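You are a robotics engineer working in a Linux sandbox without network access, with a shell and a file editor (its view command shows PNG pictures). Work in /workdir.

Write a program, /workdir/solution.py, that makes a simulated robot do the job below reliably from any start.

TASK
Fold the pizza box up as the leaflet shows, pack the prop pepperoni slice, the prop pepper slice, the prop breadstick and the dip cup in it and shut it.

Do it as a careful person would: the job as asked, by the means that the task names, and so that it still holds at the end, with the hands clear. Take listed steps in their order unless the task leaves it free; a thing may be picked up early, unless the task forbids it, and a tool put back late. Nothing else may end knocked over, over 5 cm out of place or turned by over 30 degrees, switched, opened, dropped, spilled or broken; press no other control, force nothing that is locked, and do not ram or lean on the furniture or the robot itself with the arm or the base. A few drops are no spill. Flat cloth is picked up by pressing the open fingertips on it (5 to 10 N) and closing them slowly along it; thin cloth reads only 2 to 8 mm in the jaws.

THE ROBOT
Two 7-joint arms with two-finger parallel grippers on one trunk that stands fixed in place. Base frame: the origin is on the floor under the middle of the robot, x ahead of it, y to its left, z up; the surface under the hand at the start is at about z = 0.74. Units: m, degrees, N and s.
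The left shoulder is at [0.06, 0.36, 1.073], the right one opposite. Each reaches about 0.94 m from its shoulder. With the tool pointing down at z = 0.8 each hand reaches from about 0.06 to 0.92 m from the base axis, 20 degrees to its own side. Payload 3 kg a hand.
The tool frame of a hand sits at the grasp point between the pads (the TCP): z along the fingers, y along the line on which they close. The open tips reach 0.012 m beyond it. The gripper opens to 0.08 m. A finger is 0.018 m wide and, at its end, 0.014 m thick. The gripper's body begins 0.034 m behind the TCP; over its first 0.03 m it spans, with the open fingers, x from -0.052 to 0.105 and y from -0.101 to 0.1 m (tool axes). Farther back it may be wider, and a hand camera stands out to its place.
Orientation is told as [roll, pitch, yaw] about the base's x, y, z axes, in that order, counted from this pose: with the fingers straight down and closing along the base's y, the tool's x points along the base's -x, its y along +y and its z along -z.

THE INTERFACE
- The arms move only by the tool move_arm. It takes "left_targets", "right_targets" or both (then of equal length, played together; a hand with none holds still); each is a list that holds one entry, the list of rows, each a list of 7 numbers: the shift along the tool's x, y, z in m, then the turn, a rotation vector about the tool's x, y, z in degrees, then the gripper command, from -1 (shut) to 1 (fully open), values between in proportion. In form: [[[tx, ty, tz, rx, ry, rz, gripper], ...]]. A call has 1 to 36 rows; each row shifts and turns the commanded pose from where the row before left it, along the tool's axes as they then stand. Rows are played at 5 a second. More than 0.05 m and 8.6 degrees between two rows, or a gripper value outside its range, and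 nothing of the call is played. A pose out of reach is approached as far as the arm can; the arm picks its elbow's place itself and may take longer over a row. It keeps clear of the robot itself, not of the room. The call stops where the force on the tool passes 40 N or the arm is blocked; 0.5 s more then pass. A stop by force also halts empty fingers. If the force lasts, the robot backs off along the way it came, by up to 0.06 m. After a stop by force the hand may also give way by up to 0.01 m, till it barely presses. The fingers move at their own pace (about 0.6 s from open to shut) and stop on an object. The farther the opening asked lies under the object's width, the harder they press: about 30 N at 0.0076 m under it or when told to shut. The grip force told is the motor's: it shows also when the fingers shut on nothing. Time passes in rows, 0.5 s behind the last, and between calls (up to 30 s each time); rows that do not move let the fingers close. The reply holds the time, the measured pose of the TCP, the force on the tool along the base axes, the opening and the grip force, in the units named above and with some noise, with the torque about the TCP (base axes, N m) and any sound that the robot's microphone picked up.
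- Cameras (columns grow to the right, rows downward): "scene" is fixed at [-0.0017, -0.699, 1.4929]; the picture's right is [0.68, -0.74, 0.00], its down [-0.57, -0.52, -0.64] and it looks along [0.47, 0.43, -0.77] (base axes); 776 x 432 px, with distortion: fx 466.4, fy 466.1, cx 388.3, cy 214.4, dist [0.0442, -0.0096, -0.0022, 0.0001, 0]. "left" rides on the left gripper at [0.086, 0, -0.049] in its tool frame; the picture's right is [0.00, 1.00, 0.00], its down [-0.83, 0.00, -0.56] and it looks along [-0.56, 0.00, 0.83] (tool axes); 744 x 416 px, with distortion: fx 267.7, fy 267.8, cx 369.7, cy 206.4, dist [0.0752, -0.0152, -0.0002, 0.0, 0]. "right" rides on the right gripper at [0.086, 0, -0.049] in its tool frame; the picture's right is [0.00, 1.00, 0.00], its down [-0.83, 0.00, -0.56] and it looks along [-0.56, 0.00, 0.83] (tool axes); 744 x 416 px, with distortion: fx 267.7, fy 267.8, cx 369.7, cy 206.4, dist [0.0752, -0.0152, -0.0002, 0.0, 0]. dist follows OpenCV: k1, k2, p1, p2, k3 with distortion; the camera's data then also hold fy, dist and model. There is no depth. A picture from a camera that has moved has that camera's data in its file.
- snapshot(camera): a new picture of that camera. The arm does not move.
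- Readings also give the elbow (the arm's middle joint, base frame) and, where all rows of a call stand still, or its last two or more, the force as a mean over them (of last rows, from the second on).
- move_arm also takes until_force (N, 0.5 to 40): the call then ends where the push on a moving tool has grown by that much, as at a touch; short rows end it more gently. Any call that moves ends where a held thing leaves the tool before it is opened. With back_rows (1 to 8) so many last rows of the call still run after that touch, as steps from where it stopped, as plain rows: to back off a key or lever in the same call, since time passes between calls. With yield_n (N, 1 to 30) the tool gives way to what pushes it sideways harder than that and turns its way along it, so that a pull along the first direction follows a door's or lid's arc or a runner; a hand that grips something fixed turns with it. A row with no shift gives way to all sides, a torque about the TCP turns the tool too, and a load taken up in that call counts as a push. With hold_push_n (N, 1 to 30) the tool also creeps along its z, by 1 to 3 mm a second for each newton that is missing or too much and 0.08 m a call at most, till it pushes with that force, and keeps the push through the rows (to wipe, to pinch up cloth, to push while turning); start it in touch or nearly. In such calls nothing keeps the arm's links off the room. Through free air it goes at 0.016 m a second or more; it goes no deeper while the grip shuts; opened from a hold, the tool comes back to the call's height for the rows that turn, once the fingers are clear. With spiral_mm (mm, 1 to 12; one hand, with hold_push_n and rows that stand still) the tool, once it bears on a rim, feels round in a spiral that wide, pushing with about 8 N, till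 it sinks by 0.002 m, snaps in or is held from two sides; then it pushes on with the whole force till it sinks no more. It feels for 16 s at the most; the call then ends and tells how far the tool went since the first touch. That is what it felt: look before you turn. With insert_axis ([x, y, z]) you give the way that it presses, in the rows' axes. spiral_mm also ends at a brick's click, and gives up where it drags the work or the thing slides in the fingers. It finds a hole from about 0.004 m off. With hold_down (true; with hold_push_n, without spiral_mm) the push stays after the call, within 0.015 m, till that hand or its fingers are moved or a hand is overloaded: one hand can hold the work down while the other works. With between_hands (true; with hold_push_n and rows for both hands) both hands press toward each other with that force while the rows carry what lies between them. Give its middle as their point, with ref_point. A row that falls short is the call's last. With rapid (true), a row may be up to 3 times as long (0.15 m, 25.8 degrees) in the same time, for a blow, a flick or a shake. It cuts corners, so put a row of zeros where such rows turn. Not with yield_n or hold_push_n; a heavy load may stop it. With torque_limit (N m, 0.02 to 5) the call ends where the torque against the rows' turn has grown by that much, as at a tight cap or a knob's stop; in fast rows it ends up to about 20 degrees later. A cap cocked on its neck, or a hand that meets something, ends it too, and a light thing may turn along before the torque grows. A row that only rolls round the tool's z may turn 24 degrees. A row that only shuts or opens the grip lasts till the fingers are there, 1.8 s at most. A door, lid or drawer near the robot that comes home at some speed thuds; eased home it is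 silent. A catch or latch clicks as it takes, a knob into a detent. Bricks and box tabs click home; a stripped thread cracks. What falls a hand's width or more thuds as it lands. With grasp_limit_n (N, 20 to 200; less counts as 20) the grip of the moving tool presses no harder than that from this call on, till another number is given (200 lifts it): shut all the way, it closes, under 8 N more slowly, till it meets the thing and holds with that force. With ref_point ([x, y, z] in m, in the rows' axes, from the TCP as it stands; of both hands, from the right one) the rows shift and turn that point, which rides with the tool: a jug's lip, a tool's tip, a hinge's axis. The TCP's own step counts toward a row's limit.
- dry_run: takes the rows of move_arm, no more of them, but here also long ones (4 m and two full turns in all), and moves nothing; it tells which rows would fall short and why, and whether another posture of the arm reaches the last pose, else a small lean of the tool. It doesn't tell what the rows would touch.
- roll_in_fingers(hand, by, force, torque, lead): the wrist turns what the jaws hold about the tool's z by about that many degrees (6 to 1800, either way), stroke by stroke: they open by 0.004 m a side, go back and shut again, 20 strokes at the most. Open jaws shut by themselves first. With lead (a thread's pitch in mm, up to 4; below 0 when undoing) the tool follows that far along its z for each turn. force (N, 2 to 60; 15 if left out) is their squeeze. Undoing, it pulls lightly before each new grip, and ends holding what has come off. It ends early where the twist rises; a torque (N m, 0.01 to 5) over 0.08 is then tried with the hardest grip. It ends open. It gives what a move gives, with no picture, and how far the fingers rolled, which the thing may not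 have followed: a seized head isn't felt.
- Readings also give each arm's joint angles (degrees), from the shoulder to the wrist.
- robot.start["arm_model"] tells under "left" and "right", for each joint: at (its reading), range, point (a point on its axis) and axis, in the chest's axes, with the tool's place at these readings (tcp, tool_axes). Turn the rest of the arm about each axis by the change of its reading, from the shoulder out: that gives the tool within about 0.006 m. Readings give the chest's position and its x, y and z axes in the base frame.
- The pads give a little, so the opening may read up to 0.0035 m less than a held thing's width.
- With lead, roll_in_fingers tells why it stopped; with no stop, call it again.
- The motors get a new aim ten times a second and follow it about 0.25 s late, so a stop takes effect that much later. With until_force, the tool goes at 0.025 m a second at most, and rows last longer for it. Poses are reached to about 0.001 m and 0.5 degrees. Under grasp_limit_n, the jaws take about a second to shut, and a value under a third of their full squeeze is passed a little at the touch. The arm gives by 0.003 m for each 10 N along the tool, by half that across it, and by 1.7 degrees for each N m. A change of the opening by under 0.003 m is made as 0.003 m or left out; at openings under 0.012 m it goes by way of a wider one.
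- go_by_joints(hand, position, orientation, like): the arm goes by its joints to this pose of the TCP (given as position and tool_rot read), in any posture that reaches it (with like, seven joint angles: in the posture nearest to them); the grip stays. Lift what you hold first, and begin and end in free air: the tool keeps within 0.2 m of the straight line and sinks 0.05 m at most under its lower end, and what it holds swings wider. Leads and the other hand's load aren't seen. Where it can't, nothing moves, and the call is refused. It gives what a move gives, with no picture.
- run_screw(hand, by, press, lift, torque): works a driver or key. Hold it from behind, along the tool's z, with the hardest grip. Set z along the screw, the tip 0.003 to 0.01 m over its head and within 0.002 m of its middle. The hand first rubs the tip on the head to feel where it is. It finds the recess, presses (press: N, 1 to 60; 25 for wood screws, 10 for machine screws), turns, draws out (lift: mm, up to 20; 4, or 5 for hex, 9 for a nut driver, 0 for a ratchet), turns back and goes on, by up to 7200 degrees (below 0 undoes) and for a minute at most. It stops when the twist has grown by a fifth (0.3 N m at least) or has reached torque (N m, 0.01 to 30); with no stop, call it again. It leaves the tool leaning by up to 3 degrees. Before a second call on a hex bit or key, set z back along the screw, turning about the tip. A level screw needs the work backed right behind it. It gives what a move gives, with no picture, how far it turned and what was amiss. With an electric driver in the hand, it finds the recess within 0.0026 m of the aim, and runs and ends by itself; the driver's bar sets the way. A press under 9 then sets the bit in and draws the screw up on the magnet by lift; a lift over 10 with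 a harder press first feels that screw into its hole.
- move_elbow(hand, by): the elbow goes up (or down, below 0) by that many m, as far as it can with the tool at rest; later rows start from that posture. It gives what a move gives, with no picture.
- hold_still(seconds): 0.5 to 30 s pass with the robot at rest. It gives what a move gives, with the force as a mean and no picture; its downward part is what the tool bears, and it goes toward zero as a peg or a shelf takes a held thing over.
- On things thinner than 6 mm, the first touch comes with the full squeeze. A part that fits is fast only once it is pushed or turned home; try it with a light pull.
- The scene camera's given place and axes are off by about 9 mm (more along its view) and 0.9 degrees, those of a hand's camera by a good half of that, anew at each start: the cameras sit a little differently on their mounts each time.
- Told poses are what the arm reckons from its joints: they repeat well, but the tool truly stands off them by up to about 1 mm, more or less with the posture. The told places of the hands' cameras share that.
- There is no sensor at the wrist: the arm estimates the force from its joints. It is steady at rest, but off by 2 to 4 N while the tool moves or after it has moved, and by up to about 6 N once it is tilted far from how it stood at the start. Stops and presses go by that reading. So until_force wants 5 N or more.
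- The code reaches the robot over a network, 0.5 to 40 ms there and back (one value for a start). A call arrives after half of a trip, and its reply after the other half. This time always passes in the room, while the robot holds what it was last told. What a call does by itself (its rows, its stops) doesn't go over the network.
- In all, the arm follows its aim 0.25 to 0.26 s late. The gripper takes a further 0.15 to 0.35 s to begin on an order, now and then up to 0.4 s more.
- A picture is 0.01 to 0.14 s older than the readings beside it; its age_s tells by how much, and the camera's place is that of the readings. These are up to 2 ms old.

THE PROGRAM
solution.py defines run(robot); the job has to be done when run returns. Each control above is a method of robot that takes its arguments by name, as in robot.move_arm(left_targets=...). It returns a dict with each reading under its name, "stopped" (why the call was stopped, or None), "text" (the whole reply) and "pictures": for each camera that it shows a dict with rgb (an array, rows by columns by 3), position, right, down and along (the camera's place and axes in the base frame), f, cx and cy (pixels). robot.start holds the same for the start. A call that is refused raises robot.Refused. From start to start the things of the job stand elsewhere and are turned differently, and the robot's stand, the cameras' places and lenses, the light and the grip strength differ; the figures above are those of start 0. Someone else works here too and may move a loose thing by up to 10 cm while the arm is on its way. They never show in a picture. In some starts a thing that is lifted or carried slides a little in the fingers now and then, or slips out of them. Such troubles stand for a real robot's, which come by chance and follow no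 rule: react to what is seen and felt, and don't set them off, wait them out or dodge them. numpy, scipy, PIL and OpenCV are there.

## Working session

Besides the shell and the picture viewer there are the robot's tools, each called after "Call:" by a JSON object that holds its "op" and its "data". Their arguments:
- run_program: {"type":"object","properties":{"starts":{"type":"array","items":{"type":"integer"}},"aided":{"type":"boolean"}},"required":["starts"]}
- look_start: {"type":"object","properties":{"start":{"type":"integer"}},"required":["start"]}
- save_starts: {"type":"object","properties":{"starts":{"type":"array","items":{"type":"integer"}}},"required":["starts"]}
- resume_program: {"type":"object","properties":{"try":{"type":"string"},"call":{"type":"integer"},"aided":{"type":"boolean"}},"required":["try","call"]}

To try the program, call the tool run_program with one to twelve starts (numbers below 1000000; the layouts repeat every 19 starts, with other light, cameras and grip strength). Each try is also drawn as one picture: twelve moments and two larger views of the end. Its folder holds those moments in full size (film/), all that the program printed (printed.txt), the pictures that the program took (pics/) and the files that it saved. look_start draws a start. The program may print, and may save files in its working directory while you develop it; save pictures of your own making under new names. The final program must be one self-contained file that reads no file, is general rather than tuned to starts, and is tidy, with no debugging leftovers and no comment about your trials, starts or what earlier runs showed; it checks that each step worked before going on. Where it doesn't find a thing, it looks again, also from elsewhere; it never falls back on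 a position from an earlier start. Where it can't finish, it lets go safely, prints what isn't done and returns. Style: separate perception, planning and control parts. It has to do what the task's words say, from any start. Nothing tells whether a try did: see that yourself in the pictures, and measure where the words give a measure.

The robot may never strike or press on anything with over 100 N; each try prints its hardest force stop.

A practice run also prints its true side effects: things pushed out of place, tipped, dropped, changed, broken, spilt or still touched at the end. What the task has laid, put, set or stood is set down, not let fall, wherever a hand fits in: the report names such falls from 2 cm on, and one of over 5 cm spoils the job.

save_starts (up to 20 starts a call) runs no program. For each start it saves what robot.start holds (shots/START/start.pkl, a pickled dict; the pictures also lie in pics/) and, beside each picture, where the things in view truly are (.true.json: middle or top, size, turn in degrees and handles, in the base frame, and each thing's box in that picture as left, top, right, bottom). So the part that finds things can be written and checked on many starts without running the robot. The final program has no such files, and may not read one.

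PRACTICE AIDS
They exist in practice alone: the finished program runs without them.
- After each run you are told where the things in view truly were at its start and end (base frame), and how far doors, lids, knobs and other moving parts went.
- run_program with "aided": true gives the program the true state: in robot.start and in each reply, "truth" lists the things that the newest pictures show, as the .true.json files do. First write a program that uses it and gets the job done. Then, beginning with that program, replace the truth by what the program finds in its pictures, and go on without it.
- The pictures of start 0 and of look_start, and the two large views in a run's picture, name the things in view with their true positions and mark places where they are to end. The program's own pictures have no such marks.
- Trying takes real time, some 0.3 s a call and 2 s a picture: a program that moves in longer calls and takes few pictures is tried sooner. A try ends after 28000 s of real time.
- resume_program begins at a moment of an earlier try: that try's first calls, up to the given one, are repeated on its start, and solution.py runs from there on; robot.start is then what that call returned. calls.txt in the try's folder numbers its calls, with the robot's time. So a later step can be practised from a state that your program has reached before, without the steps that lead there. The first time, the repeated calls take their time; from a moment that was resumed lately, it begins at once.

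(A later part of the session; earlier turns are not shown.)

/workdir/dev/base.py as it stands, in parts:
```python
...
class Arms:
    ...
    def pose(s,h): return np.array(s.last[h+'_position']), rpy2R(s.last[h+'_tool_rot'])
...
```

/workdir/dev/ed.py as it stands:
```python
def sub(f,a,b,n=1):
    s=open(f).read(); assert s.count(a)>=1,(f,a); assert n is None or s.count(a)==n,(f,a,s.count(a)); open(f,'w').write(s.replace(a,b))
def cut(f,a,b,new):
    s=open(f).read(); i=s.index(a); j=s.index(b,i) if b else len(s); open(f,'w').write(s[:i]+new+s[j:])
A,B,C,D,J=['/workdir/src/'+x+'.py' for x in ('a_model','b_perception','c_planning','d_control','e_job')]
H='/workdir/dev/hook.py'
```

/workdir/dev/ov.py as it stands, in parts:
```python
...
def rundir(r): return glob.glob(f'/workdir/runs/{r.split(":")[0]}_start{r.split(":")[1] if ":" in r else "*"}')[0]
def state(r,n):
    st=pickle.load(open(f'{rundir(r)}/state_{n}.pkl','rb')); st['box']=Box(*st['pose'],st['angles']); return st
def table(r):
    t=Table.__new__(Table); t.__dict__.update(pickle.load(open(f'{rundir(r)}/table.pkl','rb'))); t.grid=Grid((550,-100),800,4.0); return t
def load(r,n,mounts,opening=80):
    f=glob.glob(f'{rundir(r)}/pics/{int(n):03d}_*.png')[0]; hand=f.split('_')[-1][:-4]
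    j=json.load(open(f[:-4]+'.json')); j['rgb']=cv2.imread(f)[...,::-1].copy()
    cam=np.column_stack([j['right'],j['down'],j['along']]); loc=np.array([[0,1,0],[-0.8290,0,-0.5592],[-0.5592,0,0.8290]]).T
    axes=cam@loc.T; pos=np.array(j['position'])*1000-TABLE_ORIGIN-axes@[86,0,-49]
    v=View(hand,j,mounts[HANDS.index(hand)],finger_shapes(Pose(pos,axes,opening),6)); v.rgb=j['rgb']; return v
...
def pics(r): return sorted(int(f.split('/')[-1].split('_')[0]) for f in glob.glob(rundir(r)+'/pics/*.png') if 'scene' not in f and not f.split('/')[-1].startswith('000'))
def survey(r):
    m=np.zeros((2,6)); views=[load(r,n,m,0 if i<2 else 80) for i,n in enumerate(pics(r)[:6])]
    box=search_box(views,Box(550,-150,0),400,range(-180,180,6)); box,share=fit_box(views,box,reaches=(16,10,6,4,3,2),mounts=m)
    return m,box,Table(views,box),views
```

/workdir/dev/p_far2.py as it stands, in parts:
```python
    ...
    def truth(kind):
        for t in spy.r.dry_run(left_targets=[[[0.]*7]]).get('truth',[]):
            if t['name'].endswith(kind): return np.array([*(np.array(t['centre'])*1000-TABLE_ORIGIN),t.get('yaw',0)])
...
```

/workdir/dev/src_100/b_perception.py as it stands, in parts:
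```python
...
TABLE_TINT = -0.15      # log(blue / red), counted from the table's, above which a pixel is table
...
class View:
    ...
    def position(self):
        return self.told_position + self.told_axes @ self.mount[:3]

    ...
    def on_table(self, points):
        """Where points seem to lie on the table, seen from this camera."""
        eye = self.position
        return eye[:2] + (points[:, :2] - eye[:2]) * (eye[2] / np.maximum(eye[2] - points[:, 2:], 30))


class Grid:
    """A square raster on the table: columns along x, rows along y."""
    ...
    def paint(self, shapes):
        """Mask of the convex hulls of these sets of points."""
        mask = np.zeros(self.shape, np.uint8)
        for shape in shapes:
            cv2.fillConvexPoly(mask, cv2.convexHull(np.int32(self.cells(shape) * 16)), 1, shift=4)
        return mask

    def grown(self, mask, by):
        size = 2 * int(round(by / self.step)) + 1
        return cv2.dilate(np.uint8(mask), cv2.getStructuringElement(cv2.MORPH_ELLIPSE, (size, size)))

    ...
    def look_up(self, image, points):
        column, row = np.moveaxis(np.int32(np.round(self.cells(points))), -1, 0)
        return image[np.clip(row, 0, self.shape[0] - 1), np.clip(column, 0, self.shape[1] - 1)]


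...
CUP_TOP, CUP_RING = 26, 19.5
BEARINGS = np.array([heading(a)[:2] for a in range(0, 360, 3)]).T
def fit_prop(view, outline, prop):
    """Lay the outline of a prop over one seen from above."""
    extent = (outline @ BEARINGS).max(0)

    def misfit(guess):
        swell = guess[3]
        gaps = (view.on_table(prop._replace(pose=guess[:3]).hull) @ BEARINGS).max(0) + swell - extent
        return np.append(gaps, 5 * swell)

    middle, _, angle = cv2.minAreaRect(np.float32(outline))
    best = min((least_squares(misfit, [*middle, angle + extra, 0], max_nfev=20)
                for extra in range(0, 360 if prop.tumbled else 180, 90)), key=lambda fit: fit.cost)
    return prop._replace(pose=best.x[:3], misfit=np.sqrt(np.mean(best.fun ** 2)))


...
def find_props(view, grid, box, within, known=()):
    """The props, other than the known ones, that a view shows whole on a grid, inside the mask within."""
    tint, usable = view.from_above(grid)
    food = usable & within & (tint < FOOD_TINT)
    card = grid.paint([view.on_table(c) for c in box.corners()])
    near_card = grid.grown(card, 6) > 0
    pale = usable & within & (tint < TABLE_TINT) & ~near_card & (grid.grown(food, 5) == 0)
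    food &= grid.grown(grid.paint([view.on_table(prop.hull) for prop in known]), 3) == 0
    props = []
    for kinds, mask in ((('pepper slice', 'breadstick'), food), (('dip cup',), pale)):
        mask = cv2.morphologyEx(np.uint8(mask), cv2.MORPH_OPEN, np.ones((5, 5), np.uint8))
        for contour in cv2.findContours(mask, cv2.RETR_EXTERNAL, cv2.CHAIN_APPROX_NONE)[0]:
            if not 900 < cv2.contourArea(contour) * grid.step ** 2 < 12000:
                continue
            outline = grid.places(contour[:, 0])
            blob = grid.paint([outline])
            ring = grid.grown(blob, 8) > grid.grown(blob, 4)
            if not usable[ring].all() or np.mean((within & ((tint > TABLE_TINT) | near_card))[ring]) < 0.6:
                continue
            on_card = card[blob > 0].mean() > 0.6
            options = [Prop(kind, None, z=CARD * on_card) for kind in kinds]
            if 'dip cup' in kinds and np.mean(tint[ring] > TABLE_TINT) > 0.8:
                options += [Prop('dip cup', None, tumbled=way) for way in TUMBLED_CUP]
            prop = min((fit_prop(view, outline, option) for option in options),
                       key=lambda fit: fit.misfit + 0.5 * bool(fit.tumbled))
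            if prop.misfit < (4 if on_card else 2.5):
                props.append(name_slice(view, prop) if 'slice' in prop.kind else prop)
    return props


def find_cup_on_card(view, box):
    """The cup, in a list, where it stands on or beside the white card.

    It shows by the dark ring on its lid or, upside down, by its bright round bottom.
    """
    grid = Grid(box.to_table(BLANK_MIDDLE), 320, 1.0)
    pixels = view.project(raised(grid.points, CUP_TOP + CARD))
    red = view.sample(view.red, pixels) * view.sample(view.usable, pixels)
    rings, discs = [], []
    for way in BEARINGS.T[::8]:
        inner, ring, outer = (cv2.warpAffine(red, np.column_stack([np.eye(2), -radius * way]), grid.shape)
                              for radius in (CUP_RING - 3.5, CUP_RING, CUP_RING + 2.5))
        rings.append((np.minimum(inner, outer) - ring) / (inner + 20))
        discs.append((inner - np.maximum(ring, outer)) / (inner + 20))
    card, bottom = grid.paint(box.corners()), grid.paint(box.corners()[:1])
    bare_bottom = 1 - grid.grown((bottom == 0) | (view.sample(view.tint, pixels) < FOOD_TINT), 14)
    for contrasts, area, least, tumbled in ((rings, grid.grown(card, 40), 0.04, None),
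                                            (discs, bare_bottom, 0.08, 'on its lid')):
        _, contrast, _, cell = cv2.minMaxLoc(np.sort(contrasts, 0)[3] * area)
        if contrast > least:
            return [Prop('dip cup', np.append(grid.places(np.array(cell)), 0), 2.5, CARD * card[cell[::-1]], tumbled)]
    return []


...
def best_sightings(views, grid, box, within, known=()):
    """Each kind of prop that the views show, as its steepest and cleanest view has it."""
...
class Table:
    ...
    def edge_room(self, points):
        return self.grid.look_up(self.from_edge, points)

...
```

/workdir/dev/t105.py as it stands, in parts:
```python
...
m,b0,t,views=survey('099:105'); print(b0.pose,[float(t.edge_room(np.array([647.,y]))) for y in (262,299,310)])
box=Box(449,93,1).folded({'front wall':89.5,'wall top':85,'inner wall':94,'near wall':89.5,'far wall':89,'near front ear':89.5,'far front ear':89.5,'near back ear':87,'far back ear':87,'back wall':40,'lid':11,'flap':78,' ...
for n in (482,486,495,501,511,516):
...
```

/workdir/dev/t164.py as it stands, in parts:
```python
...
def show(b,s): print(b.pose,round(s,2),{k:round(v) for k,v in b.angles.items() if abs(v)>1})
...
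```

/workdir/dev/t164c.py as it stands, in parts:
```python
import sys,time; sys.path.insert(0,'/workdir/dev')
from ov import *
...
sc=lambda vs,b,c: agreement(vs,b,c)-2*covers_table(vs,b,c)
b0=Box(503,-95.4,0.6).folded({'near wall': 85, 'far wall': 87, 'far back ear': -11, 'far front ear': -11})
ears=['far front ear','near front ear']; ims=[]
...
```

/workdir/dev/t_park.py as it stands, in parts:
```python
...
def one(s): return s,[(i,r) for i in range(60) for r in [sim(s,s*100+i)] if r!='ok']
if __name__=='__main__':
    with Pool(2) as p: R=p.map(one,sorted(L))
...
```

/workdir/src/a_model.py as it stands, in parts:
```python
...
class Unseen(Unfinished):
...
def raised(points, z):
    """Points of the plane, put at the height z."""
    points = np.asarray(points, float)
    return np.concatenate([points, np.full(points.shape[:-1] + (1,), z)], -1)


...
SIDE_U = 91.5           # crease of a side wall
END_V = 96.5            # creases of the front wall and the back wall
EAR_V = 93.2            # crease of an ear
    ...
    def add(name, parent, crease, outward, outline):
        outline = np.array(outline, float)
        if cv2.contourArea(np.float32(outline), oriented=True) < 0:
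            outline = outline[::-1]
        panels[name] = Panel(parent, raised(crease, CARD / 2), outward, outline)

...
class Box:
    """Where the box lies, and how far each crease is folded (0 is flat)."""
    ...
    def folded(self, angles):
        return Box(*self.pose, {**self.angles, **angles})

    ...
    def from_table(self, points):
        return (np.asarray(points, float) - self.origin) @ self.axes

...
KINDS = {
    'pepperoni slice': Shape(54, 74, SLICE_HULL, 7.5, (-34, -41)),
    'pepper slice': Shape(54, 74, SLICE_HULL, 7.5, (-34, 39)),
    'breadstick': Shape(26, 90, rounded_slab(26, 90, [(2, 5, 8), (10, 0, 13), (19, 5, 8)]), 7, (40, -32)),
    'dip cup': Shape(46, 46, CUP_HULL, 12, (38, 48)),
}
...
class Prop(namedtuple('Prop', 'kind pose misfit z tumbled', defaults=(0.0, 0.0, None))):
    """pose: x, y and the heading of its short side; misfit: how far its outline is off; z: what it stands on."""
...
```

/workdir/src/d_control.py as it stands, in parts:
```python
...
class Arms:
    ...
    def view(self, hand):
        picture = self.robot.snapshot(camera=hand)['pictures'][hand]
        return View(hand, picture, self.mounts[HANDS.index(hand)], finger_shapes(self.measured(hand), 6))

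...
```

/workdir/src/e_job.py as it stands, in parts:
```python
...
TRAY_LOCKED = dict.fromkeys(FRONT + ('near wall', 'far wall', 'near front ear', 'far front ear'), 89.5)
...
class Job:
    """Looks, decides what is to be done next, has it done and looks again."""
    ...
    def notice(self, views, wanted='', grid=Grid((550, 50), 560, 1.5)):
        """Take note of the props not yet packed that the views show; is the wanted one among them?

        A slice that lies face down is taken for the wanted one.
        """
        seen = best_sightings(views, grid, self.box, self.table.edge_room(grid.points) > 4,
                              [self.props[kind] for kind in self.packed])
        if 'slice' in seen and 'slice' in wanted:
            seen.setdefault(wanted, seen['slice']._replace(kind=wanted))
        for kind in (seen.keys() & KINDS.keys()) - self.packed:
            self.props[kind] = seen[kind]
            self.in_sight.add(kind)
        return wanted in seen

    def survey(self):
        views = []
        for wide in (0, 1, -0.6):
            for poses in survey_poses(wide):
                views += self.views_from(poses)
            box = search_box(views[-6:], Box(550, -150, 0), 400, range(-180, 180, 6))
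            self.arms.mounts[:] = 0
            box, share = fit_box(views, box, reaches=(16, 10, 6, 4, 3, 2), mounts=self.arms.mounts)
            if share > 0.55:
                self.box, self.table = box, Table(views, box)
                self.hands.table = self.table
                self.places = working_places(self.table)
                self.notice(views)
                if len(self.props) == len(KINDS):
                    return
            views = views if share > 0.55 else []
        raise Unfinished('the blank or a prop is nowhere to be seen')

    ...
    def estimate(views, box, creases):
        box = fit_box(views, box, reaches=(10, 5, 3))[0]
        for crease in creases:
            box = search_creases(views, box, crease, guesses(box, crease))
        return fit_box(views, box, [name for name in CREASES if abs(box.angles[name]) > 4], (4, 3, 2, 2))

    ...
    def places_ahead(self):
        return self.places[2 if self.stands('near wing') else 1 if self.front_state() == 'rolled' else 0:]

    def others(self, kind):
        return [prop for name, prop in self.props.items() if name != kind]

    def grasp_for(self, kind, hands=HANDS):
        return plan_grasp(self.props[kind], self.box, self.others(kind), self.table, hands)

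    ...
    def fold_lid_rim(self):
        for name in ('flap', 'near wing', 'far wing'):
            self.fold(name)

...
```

```bash
cd /workdir && cat > dev/t164b.py <<'E'
import sys; sys.path.insert(0,'/workdir/dev')
from ov import *
r='115:164'
m,box,tab,views=survey(r)
P=pics(r); print(P)
box=Box(495,95,0).folded({**TRAY_LOCKED,'back wall':40,'lid':11,'flap':80,'near wing':92,'far wing':92,'near back ear':85,'far back ear':85})
box,s=Job.estimate([load(r,n,m) for n in (527,528)],box,['back wall']); print(box.pose,s,{k:round(v) for k,v in box.angles.items()})
known=[]
for n in (472,475,485,489,492,508,511,522,527,530,540,544,548):
    v=load(r,n,m); g=Grid((600,150),300,1.2)
    print(n,[(p.kind,box.from_table(raised(p.pose[:2],0))[:2],round(p.pose[2]),round(p.misfit,1),p.tumbled) for p in find_props(v,g,box,tab.edge_room(g.points)>4)],'| cup on card:',[(box.from_table(raised(p.pose[:2],0))[:2],p.tumbled) for p in find_cup_on_card(v,box)])
E
python dev/t164b.py
```

```text
[4, 5, 10, 11, 17, 18, 25, 26, 28, 31, 42, 45, 57, 59, 73, 74, 79, 91, 92, 95, 106, 107, 111, 122, 123, 127, 138, 139, 143, 144, 150, 151, 155, 156, 161, 162, 166, 167, 171, 174, 196, 197, 200, 208, 209, 213, 236, 237, 240, 264, 265, 269, 270, 274, 297, 298, 302, 303, 307, 356, 357, 359, 368, 369, 372, 375, 396, 397, 401, 404, 425, 426, 429, 451, 452, 455, 472, 473, 475, 477, 485, 489, 490, 492, 494, 508, 509, 511, 513, 522, 527, 528, 530, 532, 540, 544, 545, 548]
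[491.4  95.1   2.1] 0.9074733096085409 {'front wall': 91, 'wall top': 90, 'inner wall': 90, 'back wall': 39, 'lid': 11, 'flap': 78, 'near wall': 88, 'near back ear': 91, 'near front ear': 89, 'near wing': 94, 'far wall': 90, 'far back ear': 90, 'far front ear': 90, 'far wing': 91}
472 [('pepper slice', array([278.5, 121.8]), 182, np.float64(0.6), None), ('dip cup', array([161.1, 160.7]), 91, np.float64(0.5), None)] | cup on card: []
475 [('pepperoni slice', array([183.3,  39.2]), 179, np.float64(0.4), None), ('breadstick', array([302.9,  -7.1]), 165, np.float64(0.5), None)] | cup on card: []
485 [] | cup on card: []
489 [('pepper slice', array([278.5, 121.7]), 181, np.float64(0.6), None), ('pepperoni slice', array([-31.5, -42.1]), 2, np.float64(0.4), None), ('dip cup', array([161. , 160.6]), 91, np.float64(0.5), None)] | cup on card: []
492 [('pepper slice', array([275.4, 120.4]), 181, np.float64(0.4), None), ('breadstick', array([303.4,  -6.6]), 166, np.float64(0.7), None), ('dip cup', array([161. , 159.9]), 91, np.float64(0.6), None)] | cup on card: []
508 [('pepper slice', array([223.4, 104.5]), 1, np.float64(0.8), None), ('pepperoni slice', array([-31.6, -42.1]), 2, np.float64(0.4), None), ('dip cup', array([161.1, 160.8]), 23, np.float64(0.7), None)] | cup on card: []
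511 [('pepper slice', array([219.7, 103.9]), 2, np.float64(0.4), None), ('dip cup', array([163.7, 160.8]), 119, np.float64(2.0), None)] | cup on card: []
522 [] | cup on card: []
527 [('dip cup', array([160.5, 160.9]), 91, np.float64(0.6), None)] | cup on card: []
530 [('breadstick', array([302.6,  -7.8]), 165, np.float64(0.6), None)] | cup on card: [(array([ 31.5, -76.1]), 'on its lid')]
540 [('breadstick', array([53.9, -7.5]), 3, np.float64(0.8), None)] | cup on card: []
544 [('breadstick', array([53.7, -5.9]), 3, np.float64(0.9), None), ('dip cup', array([160.4, 160.6]), 91, np.float64(0.6), None)] | cup on card: []
548 [('dip cup', array([160.9, 160.2]), 179, np.float64(0.4), None)] | cup on card: []
```

```bash
cd /workdir && cp -r src dev/src_115 && cat dev/packed.py dev/t_tumble.py | head -80; grep -n "fit_prop\|find_props\|find_cup_on_card\|best_sightings" -r src dev/*.py | grep -v final_ | grep -v "^dev/t1" | cut -c1-170
```

```text
"""packed.py RUN : the tray in the last look before the lid is shut, for each start"""
import sys; sys.path.insert(0,'/workdir/dev')
from ov import *
run=sys.argv[1]; tiles=[]
for d in sorted(glob.glob(f'/workdir/runs/{run}_start*')):
    s=d.split('start')[-1]
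    if 'packed and shut' not in open(d+'/printed.txt').read(): continue
    v=load(f'{run}:{s}',pics(f'{run}:{s}')[-8],np.zeros((2,6)))
    im=cv2.resize(v.rgb[90:330,150:400,::-1],(330,317),interpolation=cv2.INTER_CUBIC)
    cv2.putText(im,s,(5,22),0,0.8,(0,0,255),2); tiles.append(im)
while len(tiles)%4: tiles.append(0*tiles[0])
cv2.imwrite('/workdir/v/a.png',np.vstack([np.hstack(tiles[i:i+4]) for i in range(0,len(tiles),4)]))
import sys; sys.path.insert(0,'/workdir/dev')
from ov import *
from multiprocessing import Pool
cv2.setNumThreads(1)
def one(r):
    d=rundir(r); log=pickle.load(open(d+'/truth.pkl','rb')); rr=r if not r.startswith('089') else '084:20'
    sts=sorted(int(f.split('_')[-1][:-4]) for f in glob.glob(rundir(rr)+'/state_*.pkl'))
    pics=sorted(int(f.split('/')[-1].split('_')[0]) for f in glob.glob(d+'/pics/*.png'))[-len(log):]
    T=table(rr); out=[]; grid=Grid((550,50),560,1.5); within=T.edge_room(grid.points)>4
    for (n,cam,truth,w),p in zip(log,pics):
        if not w: continue
        st=state(rr,max([s for s in sts if s<=min(n,651 if rr!=r else 9999)] or sts[:1]))
        if st['step']>7 or (1<st['step']<7 and n%4): continue
        v=load(r,p,st['mounts'],w[cam+'_gripper_width']*1000); G['STAT'].clear()
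        find_props(v,grid,st['box'],within); S=G['STAT']
        for i,s in enumerate(S):
            if isinstance(s,list):
                b=min(s,key=lambda q:q.misfit)
                tr=[t['name'] for t in truth if 'centre' in t and 'box' not in t['name'] and np.linalg.norm(np.array(t['centre'][:2])*1000-b.pose[:2])<15]
                dist=np.linalg.norm(v.position-raised(b.pose[:2],0))
                if s[0].kind=='dip cup':
                    if b.misfit<2.5: out.append(('cup',r,p,tr[:1],dist,s[0].misfit,s[1].misfit))
                elif i+1<len(S) and isinstance(S[i+1],tuple): out.append(('slice',r,p,tr[:1],dist,*S[i+1]))
    return out
runs=['089:20']+[f'084:{k}' for k in (3,15,16,17,18,20,21,25,27,28,29,33)]
pickle.dump(sum(Pool(7).map(one,runs),[]),open('/tmp/tumble.pkl','wb'))
src/b_perception.py:312:def fit_prop(view, outline, prop):
src/b_perception.py:336:def find_props(view, grid, box, within, known=()):
src/b_perception.py:359:            prop = min((fit_prop(view, outline, option) for option in options),
src/b_perception.py:366:def find_cup_on_card(view, box):
src/b_perception.py:398:def best_sightings(views, grid, box, within, known=()):
src/b_perception.py:400:    found = [(view, find_props(view, grid, box, within, known)) for view in views]
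src/b_perception.py:402:        found += [(view, find_cup_on_card(view, box)) for view in views]
src/e_job.py:60:        seen = best_sightings(views, grid, self.box, self.table.edge_room(grid.points) > 4,
dev/t4.py:8:    for p in find_props(v,Grid((550,150),450,1.5),Box(b['centre'][0]*1000,b['centre'][1]*1000,b['yaw']-180)):
dev/t_18.py:8:    g=Grid((550,50),560,1.5); seen=best_sightings(views,g,box,tb.edge_room(g.points)>4,[])
dev/t_disc.py:17:        find_cup_on_card(v,st['box']); S=G['STAT']
dev/t_far0.py:7:    seen=best_sightings(views,Grid((550,50),560,1.5),box,tb.edge_room(Grid((550,50),560,1.5).points)>4,[])
dev/t_inbox.py:20:        t0=time.time(); sc,cup=find_cup_on_card(v,box); dt=time.time()-t0
dev/t_inbox.py:25:            ps=find_props(v,g,box,np.ones(g.shape,bool),ins[:-1])
dev/t_tumble.py:15:        find_props(v,grid,st['box'],within); S=G['STAT']
```

```bash
cd /workdir && python - <<'E'
import sys; sys.path.insert(0,'/workdir/dev')
from ed import *
sub(B,'''def fit_prop(view, outline, prop):
    """Lay the outline of a prop over one seen from above."""
    extent = (outline @ BEARINGS).max(0)
''','''def fit_prop(view, outline, is_cut, prop):
    """Lay the outline of a prop over one seen from above. Where that is cut off, the prop may reach beyond it."""
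    extents = outline @ BEARINGS
    extent, is_whole = extents.max(0), ~is_cut[extents.argmax(0)]
''')
sub(B,'''        return np.append(gaps, 5 * swell)
''','''        return np.append(np.where(is_whole, gaps, np.minimum(gaps, 0)), 5 * swell)
''')
sub(B,'''    return prop._replace(pose=best.x[:3], misfit=np.sqrt(np.mean(best.fun ** 2)))
''','''    error = np.sqrt(np.sum(best.fun ** 2) / is_whole.sum()) if is_whole.mean() > 0.4 else np.inf
    return prop._replace(pose=best.x[:3], misfit=error)
''')
sub(B,'''    """The props, other than the known ones, that a view shows whole on a grid, inside the mask within."""''',
'''    """The props that a view shows on a grid, inside the mask within. They may touch known ones, which are left out."""''')
sub(B,'''    pale = usable & within & (tint < TABLE_TINT) & ~near_card & (grid.grown(food, 5) == 0)
    food &= grid.grown(grid.paint([view.on_table(prop.hull) for prop in known]), 3) == 0
    props = []
    for kinds, mask in ((('pepper slice', 'breadstick'), food), (('dip cup',), pale)):
        mask = cv2.morphologyEx(np.uint8(mask), cv2.MORPH_OPEN, np.ones((5, 5), np.uint8))
        for contour in cv2.findContours(mask, cv2.RETR_EXTERNAL, cv2.CHAIN_APPROX_NONE)[0]:
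            if not 900 < cv2.contourArea(contour) * grid.step ** 2 < 12000:
''','''    pale = usable & within & (tint < TABLE_TINT) & ~near_card
    taken = grid.grown(grid.paint([view.on_table(prop.hull) for prop in known]), 7)
    props = []
    for kinds, mask, left_out in ((('pepper slice', 'breadstick'), food, taken > 0),
                                  (('dip cup',), pale, grid.grown(food, 5) > 0)):
        mask = cv2.morphologyEx(np.uint8(mask & ~left_out), cv2.MORPH_OPEN, np.ones((5, 5), np.uint8))
        for contour in cv2.findContours(mask, cv2.RETR_EXTERNAL, cv2.CHAIN_APPROX_NONE)[0]:
            if not 700 < cv2.contourArea(contour) * grid.step ** 2 < 12000:
''')
sub(B,'''            if not usable[ring].all() or np.mean((within & ((tint > TABLE_TINT) | near_card))[ring]) < 0.6:
''','''            if not usable[ring].all() or np.mean((within & ((tint > TABLE_TINT) | near_card | left_out))[ring]) < 0.6:
''')
sub(B,'''            prop = min((fit_prop(view, outline, option) for option in options),
''','''            is_cut = grid.look_up(grid.grown(left_out, 4), outline) > 0
            prop = min((fit_prop(view, outline, is_cut, option) for option in options),
''')
sub(B,'''def find_cup_on_card(view, box):
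    """The cup, in a list, where it stands on or beside the white card.

    It shows by the dark ring on its lid or, upside down, by its bright round bottom.
    """''','''def find_cup_on_card(view, box, is_missed):
    """The cup, in a list, where a steep enough view shows it on or beside the white card.

    It shows by the dark ring on its lid. One that is missed may lie upside down, and show by its bright round bottom.
    """''')
sub(B,'''    for contrasts, area, least, tumbled in ((rings, grid.grown(card, 40), 0.04, None),
                                            (discs, bare_bottom, 0.08, 'on its lid')):
        _, contrast, _, cell = cv2.minMaxLoc(np.sort(contrasts, 0)[3] * area)
''','''    steep = np.linalg.norm(grid.points - view.position[:2], axis=2) < 1.5 * (view.position[2] - CUP_TOP)
    for contrasts, area, least, tumbled in ((rings, grid.grown(card, 40), 0.04, None),
                                            (discs, bare_bottom * is_missed, 0.08, 'on its lid')):
        _, contrast, _, cell = cv2.minMaxLoc(np.sort(contrasts, 0)[3] * area * steep)
''')
sub(B,'''def best_sightings(views, grid, box, within, known=()):''','''def best_sightings(views, grid, box, within, known, wanted):''')
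sub(B,'''find_cup_on_card(view, box)) for''','''find_cup_on_card(view, box, wanted == 'dip cup')) for''')
sub(J,'''        A slice that lies face down is taken for the wanted one.
        """
        seen = best_sightings(views, grid, self.box, self.table.edge_room(grid.points) > 4,
                              [self.props[kind] for kind in self.packed])
        if 'slice' in seen and 'slice' in wanted:
            seen.setdefault(wanted, seen['slice']._replace(kind=wanted))
''','''        It may lie against another or, if it is a slice, face down.
        """
        def sightings(known):
            found = best_sightings(views, grid, self.box, self.table.edge_room(grid.points) > 4, known, wanted)
            if 'slice' in found and 'slice' in wanted:
                found.setdefault(wanted, found['slice']._replace(kind=wanted))
            return found

        seen = sightings([self.props[kind] for kind in self.packed])
        if wanted and wanted not in seen:
            seen.update({kind: prop for kind, prop in sightings(self.others(wanted)).items() if kind == wanted})
''')
E
cat > dev/t183.py <<'E'
import sys; sys.path.insert(0,'/workdir/dev')
from ov import *
r='115:183'
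m,box,tab,views=survey(r)
job=Job.__new__(Job); job.box,job.table=box,tab; job.props,job.packed,job.in_sight={},set(),set()
job.notice(views); show=lambda:print({k:(p.pose,round(p.misfit,1)) for k,p in job.props.items()})
show()
for n in (29,42,59,62,76):
    job.notice([load(r,n,m)]); print(n,end=' '); show()
keep=dict(job.props)
for n in (94,97,102,108,113,120,126,131):
    job.props=dict(keep); print(n,job.notice([load(r,n,m,0 if n in (108,126) else 80)],'pepper slice'),job.props['pepper slice'].pose,job.props['pepper slice'].misfit)
job.props=dict(keep); job.notice([load(r,97,m)],'pepper slice'); print(job.grasp_for('pepper slice'))
E
python dev/t183.py; python dev/lint.py
```

```text
{'dip cup': (array([591. , 229.2, 184.2]), np.float64(0.9)), 'pepperoni slice': (array([518.7,  82.3,  73.7]), np.float64(0.5)), 'breadstick': (array([794.6,  97.3, 165.5]), np.float64(0.5)), 'pepper slice': (array([690. , -12.9, 105.9]), np.float64(0.6))}
29 {'dip cup': (array([591.7, 229.1, 178.9]), np.float64(0.6)), 'pepperoni slice': (array([518.7,  82.3,  73.7]), np.float64(0.5)), 'breadstick': (array([794.6,  97.3, 165.5]), np.float64(0.5)), 'pepper slice': (array([691.8, -16.1, 106.6]), np.float64(0.9))}
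42 {'dip cup': (array([647. , 258.8,  30. ]), np.float64(1.5)), 'pepperoni slice': (array([520. ,  83.1,  73.9]), np.float64(0.5)), 'breadstick': (array([794.6,  97.3, 165.5]), np.float64(0.5)), 'pepper slice': (array([693.2, -12.1, 106.1]), np.float64(0.5))}
59 {'dip cup': (array([647. , 258.8,  30. ]), np.float64(1.5)), 'pepperoni slice': (array([520. ,  83.1,  73.9]), np.float64(0.5)), 'breadstick': (array([794.8,  98.1, 165.6]), np.float64(0.7)), 'pepper slice': (array([691.3,  -8.9, 106.4]), np.float64(0.6))}
62 {'dip cup': (array([647.1, 258.8,  30. ]), np.float64(1.6)), 'pepperoni slice': (array([522.7,  84. ,  76.4]), np.float64(0.6)), 'breadstick': (array([794.8,  98.1, 165.6]), np.float64(0.7)), 'pepper slice': (array([693.3, -12.1, 106.2]), np.float64(0.5))}
76 {'dip cup': (array([647.1, 258.8,  30. ]), np.float64(1.6)), 'pepperoni slice': (array([674.9, 136.1,   0.8]), np.float64(0.5)), 'breadstick': (array([794.8,  98.1, 165.6]), np.float64(0.7)), 'pepper slice': (array([689.9,  -9.6, 106.1]), np.float64(0.6))}
94 True [687.9  51.   69.6] 0.6492144514884917
97 True [686.9  50.6  69.4] 0.6581004498525461
102 False [689.9  -9.6 106.1] 0.6080081113135728
108 False [689.9  -9.6 106.1] 0.6080081113135728
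113 True [686.8  48.   69.4] 0.4971301822468611
120 False [689.9  -9.6 106.1] 0.6080081113135728
126 True [688.7  46.7  69.7] 0.569053981505555
131 True [686.2  46.6  69.6] 1.0115899028599988
Grasp(hand='left', pose=Pose(position=array([686.9,  50.6,  19.5]), axes=array([[ 0.4,  0.9,  0. ],
       [ 0.9, -0.4,  0. ],
       [ 0. ,  0. , -1. ]]), opening=80.0), width=74, upright=False)
unused def run
undefined set()
```

```bash
cd /workdir && python - <<'E'
import sys; sys.path.insert(0,'/workdir/dev')
from ed import *
s=open(J).read()
a=s.index("        def sightings(known):"); b=s.index("    def survey(self):")
s=s[:a]+'''        def search(known):
            seen = best_sightings(views, grid, self.box, self.table.edge_room(grid.points) > 4, known, wanted)
            if 'slice' in seen and 'slice' in wanted:
                seen.setdefault(wanted, seen['slice']._replace(kind=wanted))
            for kind in (seen.keys() & KINDS.keys()) - self.packed:
                self.props[kind] = seen[kind]
                self.in_sight.add(kind)
            return wanted in seen

        return search([self.props[kind] for kind in self.packed]) or bool(wanted) and search(self.others(wanted))

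'''+s[b:]
open(J,'w').write(s)
E
python dev/t183.py | tail -12; ls runs/*/truth.pkl | wc -l;  ls runs/*/truth.pkl | tail -50 | tr '\n' ' '; python - <<'E'
import pickle
l=pickle.load(open('/workdir/runs/084_start20/truth.pkl','rb')); print(len(l)); print(l[-12])
s=pickle.load(open(sorted(__import__('glob').glob('/workdir/runs/084_start20/state_*.pkl'))[-1],'rb')); print(s.keys()); print(s)
E
nproc
```

```text
76 {'breadstick': (array([794.8,  98.1, 165.6]), np.float64(0.7)), 'pepperoni slice': (array([674.9, 136.1,   0.8]), np.float64(0.5)), 'dip cup': (array([647.1, 258.8,  30. ]), np.float64(1.6)), 'pepper slice': (array([689.9,  -9.6, 106.1]), np.float64(0.6))}
94 True [687.9  51.   69.6] 0.6492144514884917
97 True [686.9  50.6  69.4] 0.6581004498525461
102 False [689.9  -9.6 106.1] 0.6080081113135728
108 False [689.9  -9.6 106.1] 0.6080081113135728
113 True [686.8  48.   69.4] 0.4971301822468611
120 False [689.9  -9.6 106.1] 0.6080081113135728
126 True [688.7  46.7  69.7] 0.569053981505555
131 True [686.2  46.6  69.6] 1.0115899028599988
Grasp(hand='left', pose=Pose(position=array([686.9,  50.6,  19.5]), axes=array([[ 0.4,  0.9,  0. ],
       [ 0.9, -0.4,  0. ],
       [ 0. ,  0. , -1. ]]), opening=80.0), width=74, upright=False)
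76
runs/080_start4/truth.pkl runs/080_start5/truth.pkl runs/080_start6/truth.pkl runs/080_start7/truth.pkl runs/080_start8/truth.pkl runs/080_start9/truth.pkl runs/081_start0/truth.pkl runs/082_start0/truth.pkl runs/083_start0/truth.pkl runs/084_start15/truth.pkl runs/084_start16/truth.pkl runs/084_start17/truth.pkl runs/084_start18/truth.pkl runs/084_start20/truth.pkl runs/084_start21/truth.pkl runs/084_start25/truth.pkl runs/084_start27/truth.pkl runs/084_start28/truth.pkl runs/084_start29/truth.pkl runs/084_start3/truth.pkl runs/084_start33/truth.pkl runs/085_start33/truth.pkl runs/086_start16/truth.pkl runs/087_start20/truth.pkl runs/088_start20/truth.pkl runs/089_start20/truth.pkl runs/090_start20/truth.pkl runs/091_start33/truth.pkl runs/092_start38/truth.pkl runs/092_start40/truth.pkl runs/092_start41/truth.pkl runs/092_start42/truth.pkl runs/092_start43/truth.pkl runs/092_start45/truth.pkl runs/092_start49/truth.pkl runs/092_start50/truth.pkl runs/092_start51/truth.pkl runs/092_start54/truth.pkl runs/092_start55/truth.pkl runs/092_start56/truth.pkl runs/093_start49/truth.pkl runs/094_start49/truth.pkl runs/095_start49/truth.pkl runs/096_start49/truth.pkl runs/097_start54/truth.pkl runs/098_start51/truth.pkl runs/101_start116/truth.pkl runs/102_start117/truth.pkl runs/106_start154/truth.pkl runs/106_start155/truth.pkl 86
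(717, 'left', [{'name': 'pizza box', 'centre': [0.488, 0.092, 0.741], 'size': [0.183, 0.193, 0.003], 'yaw': -178.0, 'tilt': 0, 'foot_top_z': [0.74, 0.743]}, {'name': 'prop pepperoni slice', 'centre': [0.455, 0.049, 0.754], 'size': [0.055, 0.074, 0.022], 'yaw': 2.0, 'tilt': 0, 'foot_top_z': [0.743, 0.765]}, {'name': 'pizza box inside', 'top': [0.488, 0.091, 0.743], 'size': [0.156, 0.156], 'yaw': -178.0}, {'name': 'prop pepper slice', 'centre': [0.452, 0.13, 0.754], 'size': [0.055, 0.074, 0.022], 'yaw': -179.0, 'tilt': 0, 'foot_top_z': [0.743, 0.765]}, {'name': 'prop breadstick', 'centre': [0.439, 0.297, 0.751], 'size': [0.026, 0.09, 0.022], 'yaw': 178.0, 'tilt': 0, 'foot_top_z': [0.74, 0.761]}, {'name': 'dip cup', 'centre': [0.737, 0.233, 0.753], 'size': [0.046, 0.046, 0.026], 'yaw': -179.0, 'tilt': 0, 'foot_top_z': [0.74, 0.766]}, {'name': 'pizza box right front ear', 'centre': [0.422, 0.184, 0.767], 'handles': [[0.445, 0.185, 0.763]], 'moves': 'turns', 'axis': [0.01, 0.0, -1.0], 'pivot': [0.393, 0.183, 0.768], 'now': 89.6, 'shut_open': [90.0, 0.0]}, {'name': 'pizza box front wall', 'centre': [0.484, 0.189, 0.767], 'moves': 'turns', 'axis': [1.0, 0.03, 0.0], 'pivot': [0.484, 0.189, 0.741], 'now': 89.5, 'shut_open': [90.0, 0.0]}, {'name': 'pizza box wall top', 'centre': [0.485, 0.186, 0.793], 'moves': 'turns', 'axis': [1.0, 0.03, 0.0], 'pivot': [0.484, 0.189, 0.792], 'now': 84.3, 'shut_open': [90.0, 0.0]}, {'name': 'pizza box inner wall', 'centre': [0.485, 0.182, 0.768], 'handles': [[0.485, 0.182, 0.751]], 'moves': 'turns', 'axis': [1.0, 0.03, 0.0], 'pivot': [0.485, 0.183, 0.793], 'now': 94.8, 'shut_open': [90.0, 0.0]}, {'name': 'pizza box left front ear', 'centre': [0.547, 0.188, 0.768], 'handles': [[0.524, 0.187, 0.758]], 'moves': 'turns', 'axis': [0.02, 0.0, 1.0], 'pivot':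 [0.577, 0.188, 0.768], 'now': 89.6, 'shut_open': [90.0, 0.0]}, {'name': 'pizza box lid flap', 'centre': [0.495, -0.15, 0.929], 'handles': [[0.495, -0.142, 0.941]], 'moves': 'turns', 'axis': [-1.0, -0.03, 0.0], 'pivot': [0.496, -0.163, 0.913], 'now': 77.7, 'shut_open': [90.0, 0.0]}, {'name': 'pizza box right side', 'centre': [0.396, 0.089, 0.767], 'moves': 'turns', 'axis': [-0.03, 1.0, 0.0], 'pivot': [0.396, 0.089, 0.741], 'now': 89.3, 'shut_open': [90.0, 0.0]}, {'name': 'pizza box left side', 'centre': [0.579, 0.095, 0.767], 'moves': 'turns', 'axis': [0.03, -1.0, 0.0], 'pivot': [0.579, 0.095, 0.741], 'now': 89.0, 'shut_open': [90.0, 0.0]}, {'name': 'pizza box right lid wing', 'centre': [0.408, -0.093, 0.859], 'handles': [[0.409, -0.089, 0.877]], 'moves': 'turns', 'axis': [-0.02, 0.65, -0.76], 'pivot': [0.407, -0.106, 0.843], 'now': 94.9, 'shut_open': [90.0, 0.0]}, {'name': 'pizza box lid', 'centre': [0.494, -0.103, 0.843], 'moves': 'turns', 'axis': [-1.0, -0.03, 0.0], 'pivot': [0.492, -0.044, 0.773], 'now': 10.7, 'shut_open': [90.0, 0.0]}], {'left_position': [0.4386, 0.2944, 0.7886], 'left_tool_rot': [-0.3, 0.0, -91.8], 'left_force': [-1.5, 0.9, 2.6], 'left_torque': [0.01, -0.13, -0.05], 'left_gripper_width': 0.0496, 'left_finger_force': 0.2, 'left_joint angles': [25.5, 13.9, -11.8, 156.8, 16.5, 10.2, -94.0], 'left_elbow': [0.2071, 0.309, 1.3601], 'right_position': [0.4165, -0.2909, 1.0317], 'right_tool_rot': [-0.2, -0.1, 1.4], 'right_force': [-2.2, -1.4, -1.0], 'right_torque': [0.16, -0.22, -0.14], 'right_gripper_width': 0.0798, 'right_finger_force': 0.2, 'right_joint angles': [11.0, -30.3, 0.1, 154.7, -0.2, 55.5, 9.8], 'right_elbow': [-0.027, -0.3769, 1.3871]})
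dict_keys(['n', 'ang', 'mounts', 'pose', 'angles', 'props', 'packed', 'clicks', 'step'])
{'n': 84, 'ang': {'front wall': -0.0, 'wall top': -0.0, 'inner wall': 0.0, 'back wall': -0.0, 'lid': 0.0, 'flap': 0.0, 'near wall': 0.0, 'near back ear': 0.0, 'near front ear': -0.0, 'near wing': 0.0, 'far wall': 0.0, 'far back ear': 0.0, 'far front ear': -0.0, 'far wing': 0.0}, 'mounts': array([[-1.7066595 ,  3.53816921,  8.61381956, -0.28522187, -0.50558221,
         0.02207703],
       [ 1.69988079, -2.10973958,  8.83951846,  0.0510153 , -0.14807427,
         0.57617377]]), 'pose': array([ 553.80279121, -224.11174908,   -5.91020731]), 'angles': {'front wall': 0.0, 'wall top': 0.0, 'inner wall': 0.0, 'back wall': 0.0, 'lid': 0.0, 'flap': 0.0, 'near wall': 0.0, 'near back ear': 0.0, 'near front ear': 0.0, 'near wing': 0.0, 'far wall': 0.0, 'far back ear': 0.0, 'far front ear': 0.0, 'far wing': 0.0}, 'props': {'pepperoni slice': ('pepperoni slice', array([ 5.66000000e+02,  2.84000000e+02, -9.10188057e-02]), 0.0, 0.0), 'breadstick': ('breadstick', array([438.        , 292.        ,  -1.17434729]), 0.0, 0.0), 'dip cup': ('dip cup', array([737.76847492, 230.61954102,  91.17398688]), np.float64(0.6300703089575921), np.float64(0.0)), 'pepper slice': ('pepper slice', array([712.57417006,  84.21479465,  58.99348587]), np.float64(0.3590485707266837), np.float64(0.0))}, 'packed': set(), 'clicks': 0, 'step': 1}
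2
```

```bash
cd /workdir && cat > dev/t_regress.py <<'E'
import sys; sys.path.insert(0,'/workdir/dev')
from ov import *
from multiprocessing import Pool
cv2.setNumThreads(1)
OLD={}; exec(''.join(open(f).read() for f in sorted(glob.glob('/workdir/dev/src_115/*.py'))),OLD)
def one(r):
    d=rundir(r); log=pickle.load(open(d+'/truth.pkl','rb'))
    sts=sorted(int(f.split('_')[-1][:-4]) for f in glob.glob(d+'/state_*.pkl'))
    P=sorted(int(f.split('/')[-1].split('_')[0]) for f in glob.glob(d+'/pics/*.png'))[-len(log):]
    T=table(r); out=[]; grid=Grid((550,50),560,1.5); within=T.edge_room(grid.points)>4
    for (n,cam,truth,w),p in zip(log,P):
        if not w or cam!='left' or not [s for s in sts if s<=n]: continue
        st=state(r,max(s for s in sts if s<=n))
        if st['step']>8 or (2<st['step']<7 and n%3): continue
        v=load(r,p,st['mounts'],w[cam+'_gripper_width']*1000)
        tr={t['name'].replace('prop ',''):Prop(t['name'].replace('prop ',''),np.array([t['centre'][0]*1000,t['centre'][1]*1000,t['yaw']]),0,t['foot_top_z'][0]*1000-740) for t in truth if t['name'].replace('prop ','') in KINDS}
        known=[tr[k] for k in st['packed'] if k in tr]
        if len(known)<len(st['packed']): known+=[Prop(*st['props'][k]) for k in st['packed'] if k not in tr]
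        def err(s): return {k:(float(np.linalg.norm(q.pose[:2]-tr[k].pose[:2])) if k in tr else 999) for k,q in s.items()}
        o=err(OLD['best_sightings']([v],grid,st['box'],within,known))
        nw=err(best_sightings([v],grid,st['box'],within,known,'dip cup'))
        second={}
        for k in KINDS:
            if k not in nw and k not in st['packed']:
                oth=[tr.get(j) or Prop(*st['props'][j]) for j in KINDS if j!=k]
                second.update({f'{k}>{j}':e for j,e in err(best_sightings([v],grid,st['box'],within,oth,k)).items()})
        out.append((r,p,st['step'],o,nw,second))
    return out
if __name__=='__main__':
    runs=[f'084:{k}' for k in (3,15,16,17,18,21,25,27)]+[f'092:{k}' for k in (38,40,41,42,43,45,50,55)]
    pickle.dump(sum(Pool(2).map(one,runs),[]),open('/tmp/regress.pkl','wb'))
E
time python dev/t_regress.py; cat > dev/t_regress2.py <<'E'
import pickle,numpy as np
R=pickle.load(open('/tmp/regress.pkl','rb')); print(len(R))
for name,i in (('old',3),('new',4),('second',5)):
    e=np.array([x for row in R for x in row[i].values()]); print(name,len(e),'median',np.median(e).round(1),'>8:',(e>8).sum(),'>15:',(e>15).sum())
for r,p,step,o,n,s in R:
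    lost=[k for k in o if k not in n and o[k]<8]; bad={k:round(e) for k,e in {**n,**s}.items() if e>8}
    if lost or bad: print(r,p,step,'lost',lost,'bad',bad,'old',{k:round(e) for k,e in o.items() if e>8})
E
python dev/t_regress2.py | head -70
```

```text
709
old 902 median 2.1 >8: 8 >15: 1
new 912 median 2.1 >8: 14 >15: 7
second 55 median 2.2 >8: 9 >15: 8
084:15 800 7 lost [] bad {'breadstick': 195, 'pepperoni slice>breadstick': 195, 'pepper slice>breadstick': 195, 'dip cup>breadstick': 195} old {'breadstick': 195}
084:15 832 7 lost [] bad {'pepper slice>breadstick': 142, 'dip cup>breadstick': 142} old {}
084:17 468 5 lost [] bad {'pepperoni slice': 8} old {'pepperoni slice': 8}
084:25 220 1 lost [] bad {'pepper slice': 9} old {'pepper slice': 9}
084:25 272 1 lost [] bad {'pepper slice': 8} old {'pepper slice': 8}
084:25 318 1 lost [] bad {'pepper slice': 8} old {'pepper slice': 8}
084:27 98 1 lost [] bad {'dip cup': 10, 'breadstick': 9} old {'dip cup': 10, 'breadstick': 9}
084:27 923 7 lost [] bad {'dip cup>breadstick': 138} old {}
084:27 966 8 lost [] bad {'pepperoni slice': 28} old {}
092:38 853 7 lost [] bad {'pepper slice': 13} old {'pepper slice': 13}
092:38 872 7 lost [] bad {'pepper slice>breadstick': 139, 'dip cup>breadstick': 139} old {}
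092:38 912 8 lost [] bad {'pepperoni slice': 25} old {}
092:40 881 8 lost [] bad {'pepperoni slice': 26} old {}
092:42 825 8 lost [] bad {'pepperoni slice': 29} old {}
092:43 254 1 lost [] bad {'pepper slice>pepper slice': 11} old {}
092:43 1005 8 lost [] bad {'pepperoni slice': 26} old {}
092:45 767 7 lost [] bad {'pepper slice': 19} old {}
real	5m48.287s
user	10m16.229s
sys	1m7.338s
```

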